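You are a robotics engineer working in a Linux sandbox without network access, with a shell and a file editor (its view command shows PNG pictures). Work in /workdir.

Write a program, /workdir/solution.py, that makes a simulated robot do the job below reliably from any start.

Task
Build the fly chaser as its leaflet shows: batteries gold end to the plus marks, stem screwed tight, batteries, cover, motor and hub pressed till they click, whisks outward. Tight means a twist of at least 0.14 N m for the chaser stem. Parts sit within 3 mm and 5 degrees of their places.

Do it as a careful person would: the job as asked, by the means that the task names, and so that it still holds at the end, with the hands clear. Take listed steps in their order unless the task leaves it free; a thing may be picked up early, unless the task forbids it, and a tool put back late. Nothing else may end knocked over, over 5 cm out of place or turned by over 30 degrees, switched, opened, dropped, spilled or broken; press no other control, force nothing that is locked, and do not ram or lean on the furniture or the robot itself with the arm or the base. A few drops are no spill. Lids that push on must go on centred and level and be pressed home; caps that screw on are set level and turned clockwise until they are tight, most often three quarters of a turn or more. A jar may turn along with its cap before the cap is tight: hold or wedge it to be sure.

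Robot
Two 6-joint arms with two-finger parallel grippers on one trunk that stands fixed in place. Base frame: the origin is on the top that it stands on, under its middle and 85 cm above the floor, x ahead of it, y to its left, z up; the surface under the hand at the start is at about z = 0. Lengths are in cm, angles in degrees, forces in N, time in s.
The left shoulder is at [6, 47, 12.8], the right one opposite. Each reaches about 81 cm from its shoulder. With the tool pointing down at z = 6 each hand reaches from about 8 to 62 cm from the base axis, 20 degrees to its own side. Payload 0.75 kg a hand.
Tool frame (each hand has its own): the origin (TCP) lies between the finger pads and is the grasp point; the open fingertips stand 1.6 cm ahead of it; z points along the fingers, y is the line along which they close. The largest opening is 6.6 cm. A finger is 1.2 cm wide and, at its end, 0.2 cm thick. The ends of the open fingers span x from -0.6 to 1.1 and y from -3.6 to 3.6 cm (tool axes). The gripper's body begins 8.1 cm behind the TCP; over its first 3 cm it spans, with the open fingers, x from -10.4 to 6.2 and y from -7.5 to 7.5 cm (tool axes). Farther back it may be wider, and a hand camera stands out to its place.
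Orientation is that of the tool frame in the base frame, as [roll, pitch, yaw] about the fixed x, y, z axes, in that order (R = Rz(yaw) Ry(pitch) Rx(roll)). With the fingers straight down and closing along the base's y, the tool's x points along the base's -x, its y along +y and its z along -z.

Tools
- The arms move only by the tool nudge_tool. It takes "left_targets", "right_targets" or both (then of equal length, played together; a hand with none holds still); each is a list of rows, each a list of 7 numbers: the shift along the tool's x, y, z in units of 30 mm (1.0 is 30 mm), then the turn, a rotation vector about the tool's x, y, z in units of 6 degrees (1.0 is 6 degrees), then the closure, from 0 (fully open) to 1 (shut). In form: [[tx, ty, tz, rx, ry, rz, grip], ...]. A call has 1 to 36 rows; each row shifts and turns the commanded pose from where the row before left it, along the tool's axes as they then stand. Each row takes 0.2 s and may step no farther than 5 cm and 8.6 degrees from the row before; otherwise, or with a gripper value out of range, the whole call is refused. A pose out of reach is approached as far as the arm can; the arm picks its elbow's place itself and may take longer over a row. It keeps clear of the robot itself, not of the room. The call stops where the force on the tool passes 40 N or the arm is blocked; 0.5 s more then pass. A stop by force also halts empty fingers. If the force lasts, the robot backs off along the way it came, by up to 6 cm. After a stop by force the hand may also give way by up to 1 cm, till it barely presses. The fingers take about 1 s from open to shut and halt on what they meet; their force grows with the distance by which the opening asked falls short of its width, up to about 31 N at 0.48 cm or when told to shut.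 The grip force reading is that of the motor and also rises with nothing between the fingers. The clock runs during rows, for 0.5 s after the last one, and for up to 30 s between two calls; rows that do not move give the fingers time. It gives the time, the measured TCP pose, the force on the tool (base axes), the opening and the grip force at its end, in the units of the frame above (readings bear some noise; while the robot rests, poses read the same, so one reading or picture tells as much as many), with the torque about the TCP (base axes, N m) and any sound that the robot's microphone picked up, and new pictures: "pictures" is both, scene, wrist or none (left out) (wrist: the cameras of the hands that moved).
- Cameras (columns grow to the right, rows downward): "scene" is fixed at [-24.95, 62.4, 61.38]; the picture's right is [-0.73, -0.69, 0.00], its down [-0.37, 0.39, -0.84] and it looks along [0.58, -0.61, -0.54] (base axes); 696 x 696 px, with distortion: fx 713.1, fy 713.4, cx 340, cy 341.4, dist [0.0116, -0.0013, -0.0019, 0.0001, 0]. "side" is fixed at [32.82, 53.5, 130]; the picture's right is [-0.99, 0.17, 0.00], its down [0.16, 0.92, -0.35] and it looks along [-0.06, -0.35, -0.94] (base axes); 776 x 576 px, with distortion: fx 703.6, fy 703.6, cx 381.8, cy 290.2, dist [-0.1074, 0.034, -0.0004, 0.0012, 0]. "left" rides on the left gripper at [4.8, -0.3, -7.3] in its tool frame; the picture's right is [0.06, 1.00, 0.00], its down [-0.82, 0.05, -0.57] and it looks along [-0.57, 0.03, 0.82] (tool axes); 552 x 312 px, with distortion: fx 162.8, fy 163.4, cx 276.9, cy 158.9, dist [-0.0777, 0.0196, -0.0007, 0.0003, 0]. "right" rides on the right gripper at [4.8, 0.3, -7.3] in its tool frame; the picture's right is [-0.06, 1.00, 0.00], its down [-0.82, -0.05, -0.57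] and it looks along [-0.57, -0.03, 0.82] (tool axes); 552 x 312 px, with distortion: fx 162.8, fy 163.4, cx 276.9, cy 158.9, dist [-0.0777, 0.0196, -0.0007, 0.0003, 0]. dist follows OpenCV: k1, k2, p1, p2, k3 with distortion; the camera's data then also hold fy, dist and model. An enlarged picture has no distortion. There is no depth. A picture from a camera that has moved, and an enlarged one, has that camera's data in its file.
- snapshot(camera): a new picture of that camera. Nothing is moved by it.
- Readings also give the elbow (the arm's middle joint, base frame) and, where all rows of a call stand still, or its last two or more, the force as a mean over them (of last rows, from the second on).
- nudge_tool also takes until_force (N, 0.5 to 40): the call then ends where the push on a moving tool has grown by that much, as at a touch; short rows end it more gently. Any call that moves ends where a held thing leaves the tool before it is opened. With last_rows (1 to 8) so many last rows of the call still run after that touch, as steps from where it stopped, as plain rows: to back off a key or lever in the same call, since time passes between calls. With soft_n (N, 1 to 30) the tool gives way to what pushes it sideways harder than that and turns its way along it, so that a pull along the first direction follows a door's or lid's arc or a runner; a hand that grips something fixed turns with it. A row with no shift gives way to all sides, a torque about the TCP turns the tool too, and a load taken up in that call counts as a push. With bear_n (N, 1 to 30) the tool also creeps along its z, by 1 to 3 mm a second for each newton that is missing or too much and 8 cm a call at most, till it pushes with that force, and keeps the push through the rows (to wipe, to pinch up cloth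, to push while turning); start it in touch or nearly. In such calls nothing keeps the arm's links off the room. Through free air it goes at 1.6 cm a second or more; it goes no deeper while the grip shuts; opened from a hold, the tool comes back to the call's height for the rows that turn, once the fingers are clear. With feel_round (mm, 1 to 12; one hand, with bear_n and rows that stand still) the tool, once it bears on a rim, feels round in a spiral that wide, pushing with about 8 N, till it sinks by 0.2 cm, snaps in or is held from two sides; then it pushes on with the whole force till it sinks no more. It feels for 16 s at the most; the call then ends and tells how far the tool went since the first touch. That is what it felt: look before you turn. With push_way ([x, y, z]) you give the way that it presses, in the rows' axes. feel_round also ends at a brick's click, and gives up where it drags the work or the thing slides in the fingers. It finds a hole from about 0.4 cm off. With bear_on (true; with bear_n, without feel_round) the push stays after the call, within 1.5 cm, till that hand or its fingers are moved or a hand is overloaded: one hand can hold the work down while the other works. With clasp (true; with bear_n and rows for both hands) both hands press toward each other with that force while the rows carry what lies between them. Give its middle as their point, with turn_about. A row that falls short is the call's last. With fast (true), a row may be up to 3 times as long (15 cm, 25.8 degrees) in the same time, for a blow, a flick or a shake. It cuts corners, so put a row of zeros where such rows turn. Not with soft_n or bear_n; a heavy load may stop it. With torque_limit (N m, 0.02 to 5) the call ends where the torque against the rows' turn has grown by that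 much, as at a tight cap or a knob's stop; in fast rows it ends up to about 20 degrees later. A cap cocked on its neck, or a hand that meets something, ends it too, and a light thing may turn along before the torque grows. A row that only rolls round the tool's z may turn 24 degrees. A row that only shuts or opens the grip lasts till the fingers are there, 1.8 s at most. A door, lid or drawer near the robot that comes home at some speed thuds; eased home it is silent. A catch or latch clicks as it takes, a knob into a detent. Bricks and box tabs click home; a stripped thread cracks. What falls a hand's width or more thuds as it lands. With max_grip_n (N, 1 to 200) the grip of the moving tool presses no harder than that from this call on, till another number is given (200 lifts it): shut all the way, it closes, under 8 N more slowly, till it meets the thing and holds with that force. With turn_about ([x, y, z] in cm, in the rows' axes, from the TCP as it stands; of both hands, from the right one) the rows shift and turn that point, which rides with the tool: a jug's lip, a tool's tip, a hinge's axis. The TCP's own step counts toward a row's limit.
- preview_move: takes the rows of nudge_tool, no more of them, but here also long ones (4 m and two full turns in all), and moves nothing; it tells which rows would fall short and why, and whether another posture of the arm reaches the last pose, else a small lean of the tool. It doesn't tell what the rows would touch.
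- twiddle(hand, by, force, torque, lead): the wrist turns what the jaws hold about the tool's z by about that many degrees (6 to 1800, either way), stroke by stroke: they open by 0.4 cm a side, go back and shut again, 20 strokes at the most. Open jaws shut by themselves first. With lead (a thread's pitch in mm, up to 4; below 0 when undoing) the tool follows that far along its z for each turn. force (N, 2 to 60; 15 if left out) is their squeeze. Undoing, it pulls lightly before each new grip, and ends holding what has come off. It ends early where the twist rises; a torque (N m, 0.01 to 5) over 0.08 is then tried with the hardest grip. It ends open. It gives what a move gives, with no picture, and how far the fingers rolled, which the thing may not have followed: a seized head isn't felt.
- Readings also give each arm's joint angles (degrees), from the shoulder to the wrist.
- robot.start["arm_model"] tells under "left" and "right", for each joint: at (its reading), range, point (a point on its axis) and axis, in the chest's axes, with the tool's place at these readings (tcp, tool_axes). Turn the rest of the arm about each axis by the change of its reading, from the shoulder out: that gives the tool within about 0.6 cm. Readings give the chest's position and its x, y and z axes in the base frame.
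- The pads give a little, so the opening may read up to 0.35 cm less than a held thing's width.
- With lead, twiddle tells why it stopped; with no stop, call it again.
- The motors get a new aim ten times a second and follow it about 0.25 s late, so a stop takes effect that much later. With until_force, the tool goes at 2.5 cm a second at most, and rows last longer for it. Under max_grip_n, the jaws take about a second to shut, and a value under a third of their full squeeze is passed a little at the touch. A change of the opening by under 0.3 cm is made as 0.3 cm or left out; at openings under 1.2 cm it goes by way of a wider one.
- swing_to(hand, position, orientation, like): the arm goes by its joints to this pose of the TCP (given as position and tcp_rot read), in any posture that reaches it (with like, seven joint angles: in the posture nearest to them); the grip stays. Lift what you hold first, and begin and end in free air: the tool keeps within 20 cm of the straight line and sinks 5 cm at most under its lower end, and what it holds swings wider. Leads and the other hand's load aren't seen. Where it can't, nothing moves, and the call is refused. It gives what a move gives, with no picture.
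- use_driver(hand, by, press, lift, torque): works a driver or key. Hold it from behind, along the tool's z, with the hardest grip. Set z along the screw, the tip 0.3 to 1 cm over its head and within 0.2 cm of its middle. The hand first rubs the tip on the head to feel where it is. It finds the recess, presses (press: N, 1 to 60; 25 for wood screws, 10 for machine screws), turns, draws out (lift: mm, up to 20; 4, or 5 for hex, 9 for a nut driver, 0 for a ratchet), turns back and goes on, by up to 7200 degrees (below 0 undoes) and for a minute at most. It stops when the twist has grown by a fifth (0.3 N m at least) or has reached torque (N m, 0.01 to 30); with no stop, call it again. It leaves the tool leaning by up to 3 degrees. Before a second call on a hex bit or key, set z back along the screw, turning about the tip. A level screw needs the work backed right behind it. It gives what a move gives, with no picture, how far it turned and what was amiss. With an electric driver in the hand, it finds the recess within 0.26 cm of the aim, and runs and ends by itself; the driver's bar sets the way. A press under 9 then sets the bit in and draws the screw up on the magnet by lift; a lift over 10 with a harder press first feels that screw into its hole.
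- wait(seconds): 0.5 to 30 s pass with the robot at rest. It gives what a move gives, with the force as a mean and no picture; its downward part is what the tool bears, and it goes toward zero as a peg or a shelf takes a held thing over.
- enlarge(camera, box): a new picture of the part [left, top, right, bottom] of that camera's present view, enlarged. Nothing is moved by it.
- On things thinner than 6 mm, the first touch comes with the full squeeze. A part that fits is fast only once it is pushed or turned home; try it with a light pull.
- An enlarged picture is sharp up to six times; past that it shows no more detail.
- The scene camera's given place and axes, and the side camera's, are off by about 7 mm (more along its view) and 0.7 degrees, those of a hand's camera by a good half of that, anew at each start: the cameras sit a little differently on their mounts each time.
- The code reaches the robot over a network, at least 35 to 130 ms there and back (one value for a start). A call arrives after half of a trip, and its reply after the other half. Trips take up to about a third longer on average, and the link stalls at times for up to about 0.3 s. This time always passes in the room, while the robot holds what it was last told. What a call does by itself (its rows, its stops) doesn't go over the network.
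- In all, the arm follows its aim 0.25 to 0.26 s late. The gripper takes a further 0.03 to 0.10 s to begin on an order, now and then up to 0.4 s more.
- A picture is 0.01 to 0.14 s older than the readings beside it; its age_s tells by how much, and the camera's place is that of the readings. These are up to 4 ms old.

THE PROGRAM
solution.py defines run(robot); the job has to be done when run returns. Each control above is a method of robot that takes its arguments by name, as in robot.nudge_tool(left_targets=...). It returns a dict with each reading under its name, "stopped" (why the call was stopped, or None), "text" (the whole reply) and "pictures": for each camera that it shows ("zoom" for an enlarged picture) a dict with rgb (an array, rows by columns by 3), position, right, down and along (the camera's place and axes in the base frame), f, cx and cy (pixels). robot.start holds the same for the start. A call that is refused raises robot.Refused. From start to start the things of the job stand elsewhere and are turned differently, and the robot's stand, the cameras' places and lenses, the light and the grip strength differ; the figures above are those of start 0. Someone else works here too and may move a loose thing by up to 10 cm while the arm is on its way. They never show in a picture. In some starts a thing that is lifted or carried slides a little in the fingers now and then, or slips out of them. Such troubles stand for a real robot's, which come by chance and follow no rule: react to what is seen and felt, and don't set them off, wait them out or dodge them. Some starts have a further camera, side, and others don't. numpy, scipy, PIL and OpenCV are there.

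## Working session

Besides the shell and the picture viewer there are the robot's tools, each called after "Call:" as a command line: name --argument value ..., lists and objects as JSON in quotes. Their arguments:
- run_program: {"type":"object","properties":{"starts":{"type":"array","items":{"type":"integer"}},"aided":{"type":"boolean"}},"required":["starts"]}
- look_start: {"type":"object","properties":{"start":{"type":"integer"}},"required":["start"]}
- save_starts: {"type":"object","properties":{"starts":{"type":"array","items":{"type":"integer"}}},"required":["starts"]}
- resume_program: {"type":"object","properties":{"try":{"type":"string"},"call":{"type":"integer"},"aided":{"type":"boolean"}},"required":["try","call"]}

Start 0 reads:
t: 0.0
left_position: [31.14, 16.74, 24.92]
left_tcp_rot: [179.1, -0.8, 179.8]
left_force: [1.0, 0.6, -0.3]
left_ft_torque: [0.03, -0.02, 0.01]
left_opening: 6.59
left_grip_force: 0.1
left_joint angles: [50.3, 7.8, 0.0, 76.1, 0.1, 97.4, 50.0]
left_elbow: [12.4, 39.29, 41.71]
right_position: [33.51, -11.2, 26.16]
right_tcp_rot: [-179.1, -0.7, -179.6]
right_force: [-1.5, -0.1, -0.8]
right_ft_torque: [0.02, 0.04, 0.03]
right_opening: 6.59
right_grip_force: 0.0
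right_joint angles: [52.4, 21.5, 0.0, 53.9, 0.1, 105.8, 52.0]
right_elbow: [16.12, -33.9, 38.48]
chest position: [0.01, 0.02, 12.79]
chest axes: [[1.0, 0.0, 0.0], [0.0, 1.0, 0.0], [0.0, 0.0, 1.0]]
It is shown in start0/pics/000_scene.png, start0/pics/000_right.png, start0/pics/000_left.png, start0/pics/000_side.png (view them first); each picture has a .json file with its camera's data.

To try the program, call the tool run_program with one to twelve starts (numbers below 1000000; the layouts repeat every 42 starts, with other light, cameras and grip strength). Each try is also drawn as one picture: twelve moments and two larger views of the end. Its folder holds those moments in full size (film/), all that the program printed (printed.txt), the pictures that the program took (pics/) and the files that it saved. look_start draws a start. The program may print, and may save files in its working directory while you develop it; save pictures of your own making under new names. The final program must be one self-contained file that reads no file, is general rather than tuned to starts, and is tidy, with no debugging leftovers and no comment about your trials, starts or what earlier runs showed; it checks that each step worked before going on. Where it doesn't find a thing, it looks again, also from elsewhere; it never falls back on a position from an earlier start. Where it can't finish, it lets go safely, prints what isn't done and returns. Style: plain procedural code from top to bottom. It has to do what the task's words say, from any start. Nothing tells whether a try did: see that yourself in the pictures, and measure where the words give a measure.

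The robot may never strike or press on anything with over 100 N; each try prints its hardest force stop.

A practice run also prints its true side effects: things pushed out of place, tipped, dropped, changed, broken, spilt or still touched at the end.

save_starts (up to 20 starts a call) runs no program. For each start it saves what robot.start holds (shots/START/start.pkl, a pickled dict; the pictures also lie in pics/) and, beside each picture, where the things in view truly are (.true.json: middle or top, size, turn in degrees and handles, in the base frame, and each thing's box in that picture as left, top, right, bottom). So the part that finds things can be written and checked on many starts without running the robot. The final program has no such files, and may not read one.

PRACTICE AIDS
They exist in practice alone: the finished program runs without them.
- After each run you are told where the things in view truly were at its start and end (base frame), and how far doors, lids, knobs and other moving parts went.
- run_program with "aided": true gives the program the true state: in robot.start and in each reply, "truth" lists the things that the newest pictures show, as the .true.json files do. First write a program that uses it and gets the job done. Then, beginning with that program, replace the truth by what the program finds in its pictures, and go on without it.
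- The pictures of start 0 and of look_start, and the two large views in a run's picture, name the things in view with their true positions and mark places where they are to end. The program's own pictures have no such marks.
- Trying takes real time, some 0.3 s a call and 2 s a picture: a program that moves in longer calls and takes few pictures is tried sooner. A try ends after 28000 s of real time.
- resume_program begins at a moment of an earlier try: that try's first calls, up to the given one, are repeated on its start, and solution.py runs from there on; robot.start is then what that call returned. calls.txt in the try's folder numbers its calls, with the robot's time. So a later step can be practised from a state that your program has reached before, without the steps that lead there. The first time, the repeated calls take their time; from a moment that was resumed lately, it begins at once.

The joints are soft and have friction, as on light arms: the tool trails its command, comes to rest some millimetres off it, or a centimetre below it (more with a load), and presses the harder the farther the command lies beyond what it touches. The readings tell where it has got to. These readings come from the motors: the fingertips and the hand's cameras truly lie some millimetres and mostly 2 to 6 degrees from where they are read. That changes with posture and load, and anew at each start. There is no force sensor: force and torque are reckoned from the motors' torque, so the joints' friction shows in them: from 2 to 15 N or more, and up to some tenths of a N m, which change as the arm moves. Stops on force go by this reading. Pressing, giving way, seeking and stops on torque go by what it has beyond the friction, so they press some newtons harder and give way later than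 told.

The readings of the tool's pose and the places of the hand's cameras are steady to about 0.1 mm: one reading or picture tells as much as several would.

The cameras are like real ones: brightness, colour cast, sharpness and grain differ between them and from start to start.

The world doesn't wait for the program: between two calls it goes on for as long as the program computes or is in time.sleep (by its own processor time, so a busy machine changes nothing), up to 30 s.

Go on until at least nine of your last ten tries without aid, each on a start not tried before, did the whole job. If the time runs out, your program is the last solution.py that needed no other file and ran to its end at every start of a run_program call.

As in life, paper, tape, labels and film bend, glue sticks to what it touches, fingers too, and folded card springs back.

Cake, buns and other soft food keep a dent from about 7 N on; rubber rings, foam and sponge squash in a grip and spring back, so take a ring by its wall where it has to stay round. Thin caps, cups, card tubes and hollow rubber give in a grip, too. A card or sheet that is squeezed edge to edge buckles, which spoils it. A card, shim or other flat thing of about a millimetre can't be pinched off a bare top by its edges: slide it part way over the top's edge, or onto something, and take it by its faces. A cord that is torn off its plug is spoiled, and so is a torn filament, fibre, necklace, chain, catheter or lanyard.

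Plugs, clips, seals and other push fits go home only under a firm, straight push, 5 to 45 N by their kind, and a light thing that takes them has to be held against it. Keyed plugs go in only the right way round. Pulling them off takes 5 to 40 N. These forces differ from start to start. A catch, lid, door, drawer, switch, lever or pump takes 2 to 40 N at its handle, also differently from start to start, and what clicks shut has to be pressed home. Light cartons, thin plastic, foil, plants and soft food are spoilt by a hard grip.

```bash
cd /workdir; ls -laR . | head -60; cat start0/pics/*.json; nproc; free -g; python3 -c "import sys,cv2,scipy,numpy;print(sys.version,cv2.__version__,scipy.__version__,numpy.__version__)"; pip list 2>/dev/null
```

```text
.:
total 16
drwxr-xr-x  4 agent agent 4096 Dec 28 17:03 .
drwxr-xr-x 22 root  root  4096 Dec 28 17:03 ..
drwxr-xr-x  2 agent agent 4096 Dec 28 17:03 pics
drwxr-xr-x  3 agent agent 4096 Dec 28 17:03 start0

./pics:
total 8
drwxr-xr-x 2 agent agent 4096 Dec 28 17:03 .
drwxr-xr-x 4 agent agent 4096 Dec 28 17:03 ..

./start0:
total 12
drwxr-xr-x 3 agent agent 4096 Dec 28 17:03 .
drwxr-xr-x 4 agent agent 4096 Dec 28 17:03 ..
drwxr-xr-x 2 agent agent 4096 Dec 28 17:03 pics

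./start0/pics:
total 1948
drwxr-xr-x 2 agent agent   4096 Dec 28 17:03 .
drwxr-xr-x 3 agent agent   4096 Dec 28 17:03 ..
-rw-r--r-- 1 agent agent    273 Jan  1  1970 000_left.json
-rw-r--r-- 1 agent agent 259065 Jan  1  1970 000_left.png
-rw-r--r-- 1 agent agent    275 Jan  1  1970 000_right.json
-rw-r--r-- 1 agent agent 286489 Jan  1  1970 000_right.png
-rw-r--r-- 1 agent agent    275 Jan  1  1970 000_scene.json
-rw-r--r-- 1 agent agent 653682 Jan  1  1970 000_scene.png
-rw-r--r-- 1 agent agent    270 Jan  1  1970 000_side.json
-rw-r--r-- 1 agent agent 762165 Jan  1  1970 000_side.png
{"position": [26.57, 16.34, 32.37], "right": [-0.0573, 0.9982, 0.0165], "down": [0.8252, 0.038, 0.5635], "along": [0.5619, 0.0459, -0.8259], "f": 162.8, "cx": 276.9, "cy": 158.9, "fy": 163.4, "dist": [-0.0777, 0.0196, -0.0007, 0.0003, 0], "model": "radial", "age_s": 0.038}{"position": [28.75, -10.76, 33.57], "right": [0.052, 0.9986, -0.0156], "down": [0.825, -0.0341, 0.5642], "along": [0.5628, -0.0422, -0.8255], "f": 162.8, "cx": 276.9, "cy": 158.9, "fy": 163.4, "dist": [-0.0777, 0.0196, -0.0007, 0.0003, 0], "model": "radial", "age_s": 0.047}{"position": [-24.95, 62.4, 61.38], "right": [-0.7282, -0.6854, 0.0], "down": [-0.3673, 0.3902, -0.8443], "along": [0.5787, -0.6148, -0.5359], "f": 713.1, "cx": 340.0, "cy": 341.4, "fy": 713.4, "dist": [0.0116, -0.0013, -0.0019, 0.0001, 0], "model": "radial", "age_s": 0.036}{"position": [32.82, 53.5, 130.0], "right": [-0.9851, 0.1721, 0.0], "down": [0.161, 0.9216, -0.3532], "along": [-0.0608, -0.3479, -0.9356], "f": 703.6, "cx": 381.8, "cy": 290.2, "fy": 703.6, "dist": [-0.1074, 0.034, -0.0004, 0.0012, 0], "model": "radial", "age_s": 0.03}2
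               total        used        free      shared  buff/cache   available
Mem:               3           0           3           0           0           3
Swap:              0           0           0
3.13.15 (main, Aug  5 2026, 12:25:43) [GCC 15.3.0] 4.12.0 1.16.1 2.3.5
```

View /workdir/start0/pics/000_scene.png

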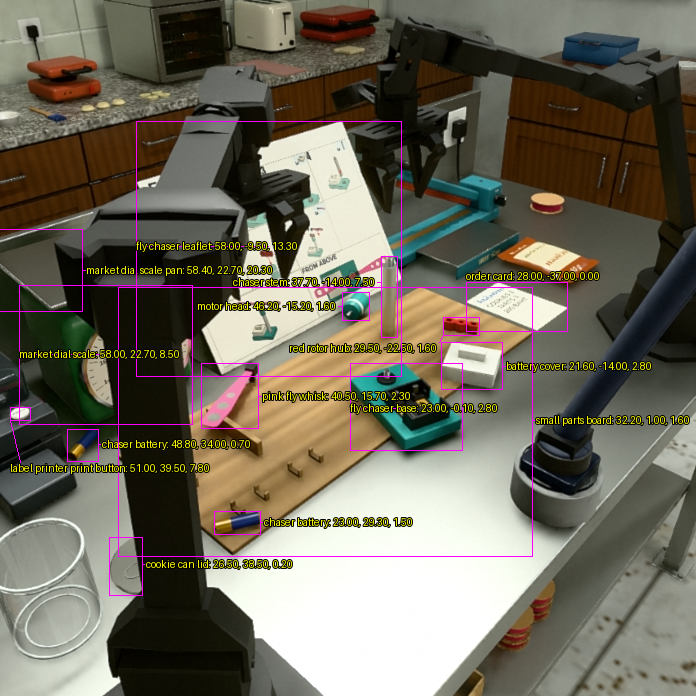

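View /workdir/start0/pics/000_right.png

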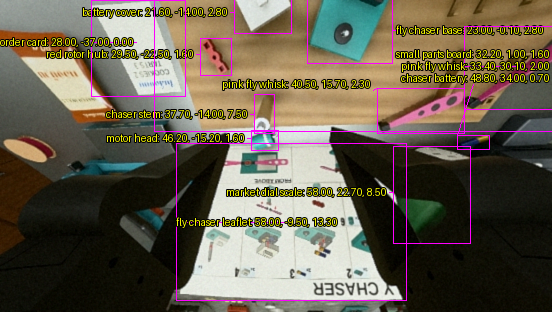

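View /workdir/start0/pics/000_left.png

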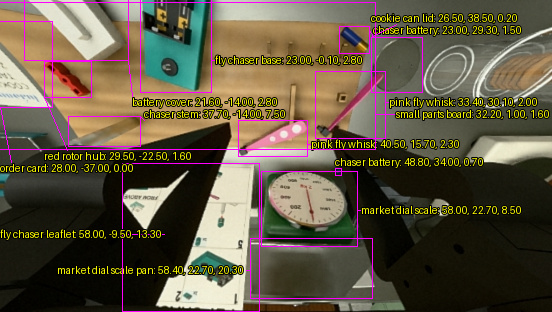

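View /workdir/start0/pics/000_side.png

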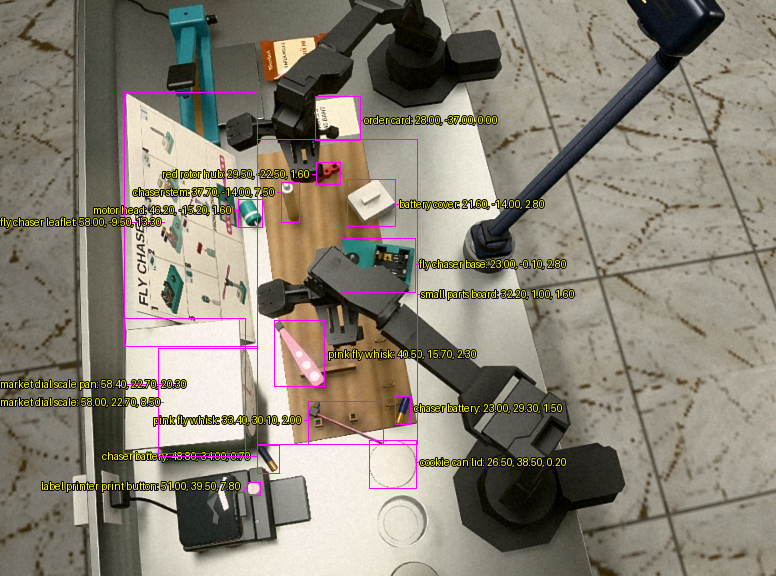

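Call:
save_starts --starts '[0,1,2,3,4,5,6,7,8,9,10,11,12,13,14,15,16,17,18,19]'

```text
shots/0: start.pkl, pics/000_scene.true.json, pics/000_right.true.json, pics/000_left.true.json, pics/000_side.true.json
shots/1: start.pkl, pics/000_scene.true.json, pics/000_right.true.json, pics/000_left.true.json, pics/000_side.true.json
shots/2: start.pkl, pics/000_scene.true.json, pics/000_right.true.json, pics/000_left.true.json, pics/000_side.true.json
shots/3: start.pkl, pics/000_scene.true.json, pics/000_right.true.json, pics/000_left.true.json, pics/000_side.true.json
shots/4: start.pkl, pics/000_scene.true.json, pics/000_right.true.json, pics/000_left.true.json, pics/000_side.true.json
shots/5: start.pkl, pics/000_scene.true.json, pics/000_right.true.json, pics/000_left.true.json, pics/000_side.true.json
shots/6: start.pkl, pics/000_scene.true.json, pics/000_right.true.json, pics/000_left.true.json, pics/000_side.true.json
shots/7: start.pkl, pics/000_scene.true.json, pics/000_right.true.json, pics/000_left.true.json, pics/000_side.true.json
shots/8: start.pkl, pics/000_scene.true.json, pics/000_right.true.json, pics/000_left.true.json, pics/000_side.true.json
shots/9: start.pkl, pics/000_scene.true.json, pics/000_right.true.json, pics/000_left.true.json, pics/000_side.true.json
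shots/10: start.pkl, pics/000_scene.true.json, pics/000_right.true.json, pics/000_left.true.json, pics/000_side.true.json
shots/11: start.pkl, pics/000_scene.true.json, pics/000_right.true.json, pics/000_left.true.json, pics/000_side.true.json
shots/12: start.pkl, pics/000_scene.true.json, pics/000_right.true.json, pics/000_left.true.json, pics/000_side.true.json
shots/13: start.pkl, pics/000_scene.true.json, pics/000_right.true.json, pics/000_left.true.json, pics/000_side.true.json
shots/14: start.pkl, pics/000_scene.true.json, pics/000_right.true.json, pics/000_left.true.json, pics/000_side.true.json
shots/15: start.pkl, pics/000_scene.true.json, pics/000_right.true.json, pics/000_left.true.json, pics/000_side.true.json
shots/16: start.pkl, pics/000_scene.true.json, pics/000_right.true.json, pics/000_left.true.json, pics/000_side.true.json
shots/17: start.pkl, pics/000_scene.true.json, pics/000_right.true.json, pics/000_left.true.json, pics/000_side.true.json
shots/18: start.pkl, pics/000_scene.true.json, pics/000_right.true.json, pics/000_left.true.json, pics/000_side.true.json
shots/19: start.pkl, pics/000_scene.true.json, pics/000_right.true.json, pics/000_left.true.json, pics/000_side.true.json
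```

Call:
save_starts --starts '[20,21,22,23,24,25,26,27,28,29,30,31,32,33,34,35,36,37,38,39]'

```text
shots/20: start.pkl, pics/000_scene.true.json, pics/000_right.true.json, pics/000_left.true.json, pics/000_side.true.json
shots/21: start.pkl, pics/000_scene.true.json, pics/000_right.true.json, pics/000_left.true.json, pics/000_side.true.json
shots/22: start.pkl, pics/000_scene.true.json, pics/000_right.true.json, pics/000_left.true.json, pics/000_side.true.json
shots/23: start.pkl, pics/000_scene.true.json, pics/000_right.true.json, pics/000_left.true.json, pics/000_side.true.json
shots/24: start.pkl, pics/000_scene.true.json, pics/000_right.true.json, pics/000_left.true.json, pics/000_side.true.json
shots/25: start.pkl, pics/000_scene.true.json, pics/000_right.true.json, pics/000_left.true.json, pics/000_side.true.json
shots/26: start.pkl, pics/000_scene.true.json, pics/000_right.true.json, pics/000_left.true.json, pics/000_side.true.json
shots/27: start.pkl, pics/000_scene.true.json, pics/000_right.true.json, pics/000_left.true.json, pics/000_side.true.json
shots/28: start.pkl, pics/000_scene.true.json, pics/000_right.true.json, pics/000_left.true.json, pics/000_side.true.json
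shots/29: start.pkl, pics/000_scene.true.json, pics/000_right.true.json, pics/000_left.true.json, pics/000_side.true.json
shots/30: start.pkl, pics/000_scene.true.json, pics/000_right.true.json, pics/000_left.true.json, pics/000_side.true.json
shots/31: start.pkl, pics/000_scene.true.json, pics/000_right.true.json, pics/000_left.true.json, pics/000_side.true.json
shots/32: start.pkl, pics/000_scene.true.json, pics/000_right.true.json, pics/000_left.true.json, pics/000_side.true.json
shots/33: start.pkl, pics/000_scene.true.json, pics/000_right.true.json, pics/000_left.true.json, pics/000_side.true.json
shots/34: start.pkl, pics/000_scene.true.json, pics/000_right.true.json, pics/000_left.true.json, pics/000_side.true.json
shots/35: start.pkl, pics/000_scene.true.json, pics/000_right.true.json, pics/000_left.true.json, pics/000_side.true.json
shots/36: start.pkl, pics/000_scene.true.json, pics/000_right.true.json, pics/000_left.true.json, pics/000_side.true.json
shots/37: start.pkl, pics/000_scene.true.json, pics/000_right.true.json, pics/000_left.true.json, pics/000_side.true.json
shots/38: start.pkl, pics/000_scene.true.json, pics/000_right.true.json, pics/000_left.true.json, pics/000_side.true.json
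shots/39: start.pkl, pics/000_scene.true.json, pics/000_right.true.json, pics/000_left.true.json, pics/000_side.true.json
```

```bash
cd /workdir; ls shots/0 shots/0/pics; cat shots/0/pics/000_side.true.json; python3 -c "
import pickle
s=pickle.load(open('shots/0/start.pkl','rb'))
for k,v in s.items():
    if k=='pictures':
        for c,p in v.items(): print(c,{a:(b if a!='rgb' else b.shape) for a,b in p.items()})
    else: print(k,repr(v))
"
```

```text
shots/0:
pics
start.pkl

shots/0/pics:
000_left.json
000_left.png
000_left.true.json
000_right.json
000_right.png
000_right.true.json
000_scene.json
000_scene.png
000_scene.true.json
000_side.json
000_side.png
000_side.true.json
{"time_s": 0.0, "things": [{"name": "fly chaser base", "centre": [23.0, -0.1, 2.8], "size": [14.6, 9.0, 4.2], "yaw": -18.0, "tilt": 2, "foot_top_z": [0.4, 5.2], "box": [341, 238, 415, 292]}, {"name": "pink fly whisk", "centre": [33.4, 30.1, 2.0], "size": [14.7, 2.8, 2.8], "yaw": 146.0, "tilt": 90, "foot_top_z": [0.1, 3.8], "box": [308, 401, 383, 444]}, {"name": "pink fly whisk", "centre": [40.5, 15.7, 2.3], "size": [14.7, 2.8, 2.8], "yaw": 116.0, "tilt": 1, "foot_top_z": [0.8, 3.9], "box": [274, 320, 324, 386]}, {"name": "chaser battery", "centre": [23.0, 29.3, 1.5], "size": [5.0, 1.4, 1.5], "yaw": 61.0, "tilt": 11, "foot_top_z": [0.7, 2.4], "box": [395, 396, 410, 424]}, {"name": "chaser battery", "centre": [48.8, 34.0, 0.7], "size": [5.0, 1.4, 1.5], "yaw": 117.0, "tilt": 6, "foot_top_z": [-0.1, 1.5], "box": [257, 445, 279, 473]}, {"name": "battery cover", "centre": [21.6, -14.0, 2.8], "size": [7.5, 6.7, 3.9], "yaw": -156.0, "tilt": 0, "foot_top_z": [0.8, 4.7], "box": [347, 179, 395, 226]}, {"name": "chaser stem", "centre": [37.7, -14.0, 7.5], "size": [2.2, 2.2, 13.4], "yaw": 90.0, "tilt": 0,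 "foot_top_z": [0.8, 14.2], "box": [281, 182, 299, 222]}, {"name": "motor head", "centre": [46.2, -15.2, 1.6], "size": [3.4, 3.4, 5.7], "yaw": 20.0, "tilt": 90, "foot_top_z": [-0.4, 3.7], "box": [238, 199, 262, 227]}, {"name": "red rotor hub", "centre": [29.5, -22.5, 1.6], "size": [5.4, 1.8, 1.6], "yaw": -155.0, "tilt": 0, "foot_top_z": [0.8, 2.4], "box": [316, 162, 340, 184]}, {"name": "market dial scale pan", "centre": [58.4, 22.7, 20.3], "moves": "slides", "axis": [0.0, 0.0, -1.0], "now": 0.0, "shut_open": [0.0, 1.6], "box": [123, 318, 245, 453]}, {"name": "small parts board", "centre": [32.2, 1.0, 1.6], "size": [62.0, 23.0, 3.1], "yaw": -90.0, "tilt": 0, "foot_top_z": [0.0, 3.1], "box": [257, 139, 417, 444]}, {"name": "fly chaser leaflet", "centre": [58.0, -9.5, 13.3], "size": [42.0, 19.3, 26.5], "yaw": -90.0, "tilt": 0, "foot_top_z": [0.0, 26.5], "box": [124, 92, 257, 346]}, {"name": "market dial scale", "centre": [58.0, 22.7, 8.5], "size": [17.0, 16.7, 17.0], "yaw": -94.0, "tilt": 0, "foot_top_z": [0.0, 17.0], "box": [158, 348, 257, 456]}, {"name": "cookie can lid", "centre": [26.5, 38.5, 0.2], "size": [8.7, 8.7, 0.4], "yaw": 90.0, "tilt": 0, "foot_top_z": [0.0, 0.4], "box": [369, 440, 416, 488]}, {"name": "label printer print button", "centre": [51.0, 39.5, 7.8], "moves": "slides", "axis": [0.0, 0.0, -1.0], "now": -0.0, "shut_open": [0.0, 0.2], "box": [247, 482, 260, 495]}, {"name": "order card", "centre": [28.0, -37.0, 0.0], "size": [10.0, 14.0, 0.1], "yaw": -90.0, "tilt": 0, "foot_top_z": [0.0, 0.1], "box": [315, 96, 360, 140]}]}stopped None
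text 't: 0.0\nleft_position: [31.14, 16.74, 24.92]\nleft_tcp_rot: [179.1, -0.8, 179.8]\nleft_force: [1.0, 0.6, -0.3]\nleft_ft_torque: [0.03, -0.02, 0.01]\nleft_opening: 6.59\nleft_grip_force: 0.1\nleft_joint angles: [50.3, 7.8, 0.0, 76.1, 0.1, 97.4, 50.0]\nleft_elbow: [12.4, 39.29, 41.71]\nright_position: [33.51, -11.2, 26.16]\nright_tcp_rot: [-179.1, -0.7, -179.6]\nright_force: [-1.5, -0.1, -0.8]\nright_ft_torque: [0.02, 0.04, 0.03]\nright_opening: 6.59\nright_grip_force: 0.0\nright_joint angles: [52.4, 21.5, 0.0, 53.9, 0.1, 105.8, 52.0]\nright_elbow: [16.12, -33.9, 38.48]\nchest position: [0.01, 0.02, 12.79]\nchest axes: [[1.0, 0.0, 0.0], [0.0, 1.0, 0.0], [0.0, 0.0, 1.0]]'
t 0.0
left_position [31.14, 16.74, 24.92]
left_tcp_rot [179.1, -0.8, 179.8]
left_force [1.0, 0.6, -0.3]
left_ft_torque [0.03, -0.02, 0.01]
left_opening 6.59
left_grip_force 0.1
left_joint angles [50.3, 7.8, 0.0, 76.1, 0.1, 97.4, 50.0]
left_elbow [12.4, 39.29, 41.71]
right_position [33.51, -11.2, 26.16]
right_tcp_rot [-179.1, -0.7, -179.6]
right_force [-1.5, -0.1, -0.8]
right_ft_torque [0.02, 0.04, 0.03]
right_opening 6.59
right_grip_force 0.0
right_joint angles [52.4, 21.5, 0.0, 53.9, 0.1, 105.8, 52.0]
right_elbow [16.12, -33.9, 38.48]
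chest position [0.01, 0.02, 12.79]
chest axes [[1.0, 0.0, 0.0], [0.0, 1.0, 0.0], [0.0, 0.0, 1.0]]
scene {'position': array([-24.95,  62.4 ,  61.38]), 'right': array([-0.7282, -0.6854,  0.    ]), 'down': array([-0.3673,  0.3902, -0.8443]), 'along': array([ 0.5787, -0.6148, -0.5359]), 'f': 713.1, 'cx': 340.0, 'cy': 341.4, 'fy': 713.4, 'dist': array([ 0.0116, -0.0013, -0.0019,  0.0001,  0.    ]), 'model': 'radial', 'age_s': 0.036, 'rgb': (696, 696, 3)}
right {'position': array([ 28.75, -10.76,  33.57]), 'right': array([ 0.052 ,  0.9986, -0.0156]), 'down': array([ 0.825 , -0.0341,  0.5642]), 'along': array([ 0.5628, -0.0422, -0.8255]), 'f': 162.8, 'cx': 276.9, 'cy': 158.9, 'fy': 163.4, 'dist': array([-0.0777,  0.0196, -0.0007,  0.0003,  0.    ]), 'model': 'radial', 'age_s': 0.047, 'rgb': (312, 552, 3)}
left {'position': array([26.57, 16.34, 32.37]), 'right': array([-0.0573,  0.9982,  0.0165]), 'down': array([0.8252, 0.038 , 0.5635]), 'along': array([ 0.5619,  0.0459, -0.8259]), 'f': 162.8, 'cx': 276.9, 'cy': 158.9, 'fy': 163.4, 'dist': array([-0.0777,  0.0196, -0.0007,  0.0003,  0.    ]), 'model': 'radial', 'age_s': 0.038, 'rgb': (312, 552, 3)}
side {'position': array([ 32.82,  53.5 , 130.  ]), 'right': array([-0.9851,  0.1721,  0.    ]), 'down': array([ 0.161 ,  0.9216, -0.3532]), 'along': array([-0.0608, -0.3479, -0.9356]), 'f': 703.6, 'cx': 381.8, 'cy': 290.2, 'fy': 703.6, 'dist': array([-0.1074,  0.034 , -0.0004,  0.0012,  0.    ]), 'model': 'radial', 'age_s': 0.03, 'rgb': (576, 776, 3)}
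arm_model {'left': {'at': [50.25, 7.78, 0.0, 76.11, 0.09, 97.35, 50.02], 'range': [[-175.0, 175.0], [-104.0, 70.0], [0.0, 0.0], [2.0, 178.0], [-175.0, 175.0], [-105.0, 126.0], [-175.0, 175.0]], 'point': [[6.0, 47.0, -4.8], [6.0, 47.0, 0.0], [6.0, 47.0, 0.0], [12.37, 39.34, 28.92], [25.09, 24.05, 31.05], [31.44, 16.41, 32.11], [31.29, 16.57, 21.64]], 'axis': [[0.0, 0.0, -1.0], [0.7689, 0.6394, 0.0], [0.0, 0.0, 0.0], [0.7689, 0.6394, 0.0], [-0.6358, 0.7645, -0.1065], [0.769, 0.6393, -0.0015], [0.015, -0.0157, 0.9998]], 'slides': [False, False, False, False, False, False, False], 'tcp': [31.15, 16.72, 12.14], 'tool_axes': [[-0.9999, 0.0034, 0.0142], [0.0036, 0.9999, 0.0156], [-0.0142, 0.0157, -0.9998]]}, 'right': {'at': [52.44, 21.45, 0.0, 53.92, 0.1, 105.8, 52.03], 'range': [[-175.0, 175.0], [-104.0, 70.0], [0.0, 0.0], [2.0, 178.0], [-175.0, 175.0], [-105.0, 126.0], [-175.0, 175.0]], 'point': [[6.0, -47.0, -4.8], [6.0, -47.0, 0.0], [6.0, -47.0, 0.0], [16.07, -33.91, 25.75], [27.86, -18.57, 30.8], [33.76, -10.9, 33.33], [33.62, -11.06, 22.85]], 'axis': [[0.0, 0.0, 1.0], [-0.7927, 0.6096, 0.0], [0.0, 0.0, 0.0], [-0.7927, 0.6096, 0.0], [0.5898, 0.767, 0.2526], [-0.793, 0.6093, 0.0017], [-0.0137, -0.0151, -0.9998]], 'slides': [False, False, False, False, False, False, False], 'tcp': [33.5, -11.2, 13.36], 'tool_axes': [[-0.9999, -0.0066, 0.013], [-0.0068, 0.9999, -0.015], [-0.0129, -0.0151, -0.9998]]}}
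```

Call:
save_starts --starts '[40,41]'

```text
shots/40: start.pkl, pics/000_scene.true.json, pics/000_right.true.json, pics/000_left.true.json, pics/000_side.true.json
shots/41: start.pkl, pics/000_scene.true.json, pics/000_right.true.json, pics/000_left.true.json, pics/000_side.true.json
```

```bash
cd /workdir; mkdir -p dev; cat > dev/tab.py <<'E'
import json,glob,pickle
for s in range(42):
    try: st=pickle.load(open(f'shots/{s}/start.pkl','rb'))
    except: continue
    th={}
    for f in glob.glob(f'shots/{s}/pics/*.true.json'):
        for t in json.load(open(f))['things']:
            th[(t['name'],tuple(t['centre']))]=t
    print('==',s,list(st['pictures']),st['pictures']['scene']['position'],st['pictures'].get('side',{}).get('position'),st['left_position'],st['right_position'])
    o=[]
    for k,t in sorted(th.items()):
        n=t['name']
        if any(w in n for w in('chaser','whisk','cover','motor head','hub','parts board')):
            o.append(f"{n.split()[-1]} {t['centre']} y{t['yaw']:.0f} t{t['tilt']}")
    print('  ','; '.join(o))
E
python3 dev/tab.py | head -50
```

```text
== 0 ['scene', 'right', 'left', 'side'] [-24.95  62.4   61.38] [ 32.82  53.5  130.  ] [31.14, 16.74, 24.92] [33.51, -11.2, 26.16]
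   cover [21.6, -14.0, 2.8] y-156 t0; battery [23.0, 29.3, 1.5] y61 t11; battery [48.8, 34.0, 0.7] y117 t6; stem [37.7, -14.0, 7.5] y90 t0; base [23.0, -0.1, 2.8] y-18 t2; leaflet [58.0, -9.5, 13.3] y-90 t0; head [46.2, -15.2, 1.6] y20 t90; whisk [33.4, 30.1, 2.0] y146 t90; whisk [40.5, 15.7, 2.3] y116 t1; hub [29.5, -22.5, 1.6] y-155 t0; board [32.2, 1.0, 1.6] y-90 t0
== 1 ['scene', 'right', 'left', 'side'] [-24.27 -61.36  76.9 ] [ -1.29 -10.57 112.01] [26.52, 32.51, 34.58] [39.46, -46.96, 20.17]
   cover [29.3, -14.1, 2.8] y31 t0; battery [22.9, 39.1, 1.5] y77 t11; battery [27.5, 42.7, 1.3] y83 t16; stem [32.7, -4.0, 7.5] y90 t0; base [22.3, 5.1, 2.9] y179 t0; head [38.5, -4.7, 2.4] y-137 t90; whisk [26.1, 27.0, 1.9] y-84 t14; whisk [31.6, 41.9, 0.8] y93 t12; hub [16.6, -21.1, 1.4] y84 t11
== 2 ['scene', 'right', 'left', 'side'] [  2.98 -69.69  80.25] [-14.33 -26.68 141.09] [29.46, 34.98, 26.18] [39.45, -46.99, 20.19]
   cover [26.2, 0.4, 2.8] y-89 t0; battery [22.0, 39.7, 1.5] y-120 t11; battery [22.8, 46.2, 1.5] y43 t11; stem [37.7, 1.2, 7.5] y91 t0; base [25.8, 20.7, 2.9] y-24 t0; head [43.6, 10.3, 2.4] y-117 t90; whisk [31.5, 37.4, 2.4] y-89 t0; whisk [38.0, 37.5, 2.4] y-89 t0; hub [29.4, -7.0, 1.6] y36 t0
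== 3 ['scene', 'right', 'left', 'side'] [112.56 -38.33 142.32] [-13.11  47.82  84.36] [35.92, 26.71, 22.59] [34.89, -4.4, 22.37]Traceback (most recent call last):
  File "/workdir/dev/tab.py", line 14, in <module>
    o.append(f"{n.split()[-1]} {t['centre']} y{t['yaw']:.0f} t{t['tilt']}")
                                               ~^^^^^^^
KeyError: 'yaw'
```

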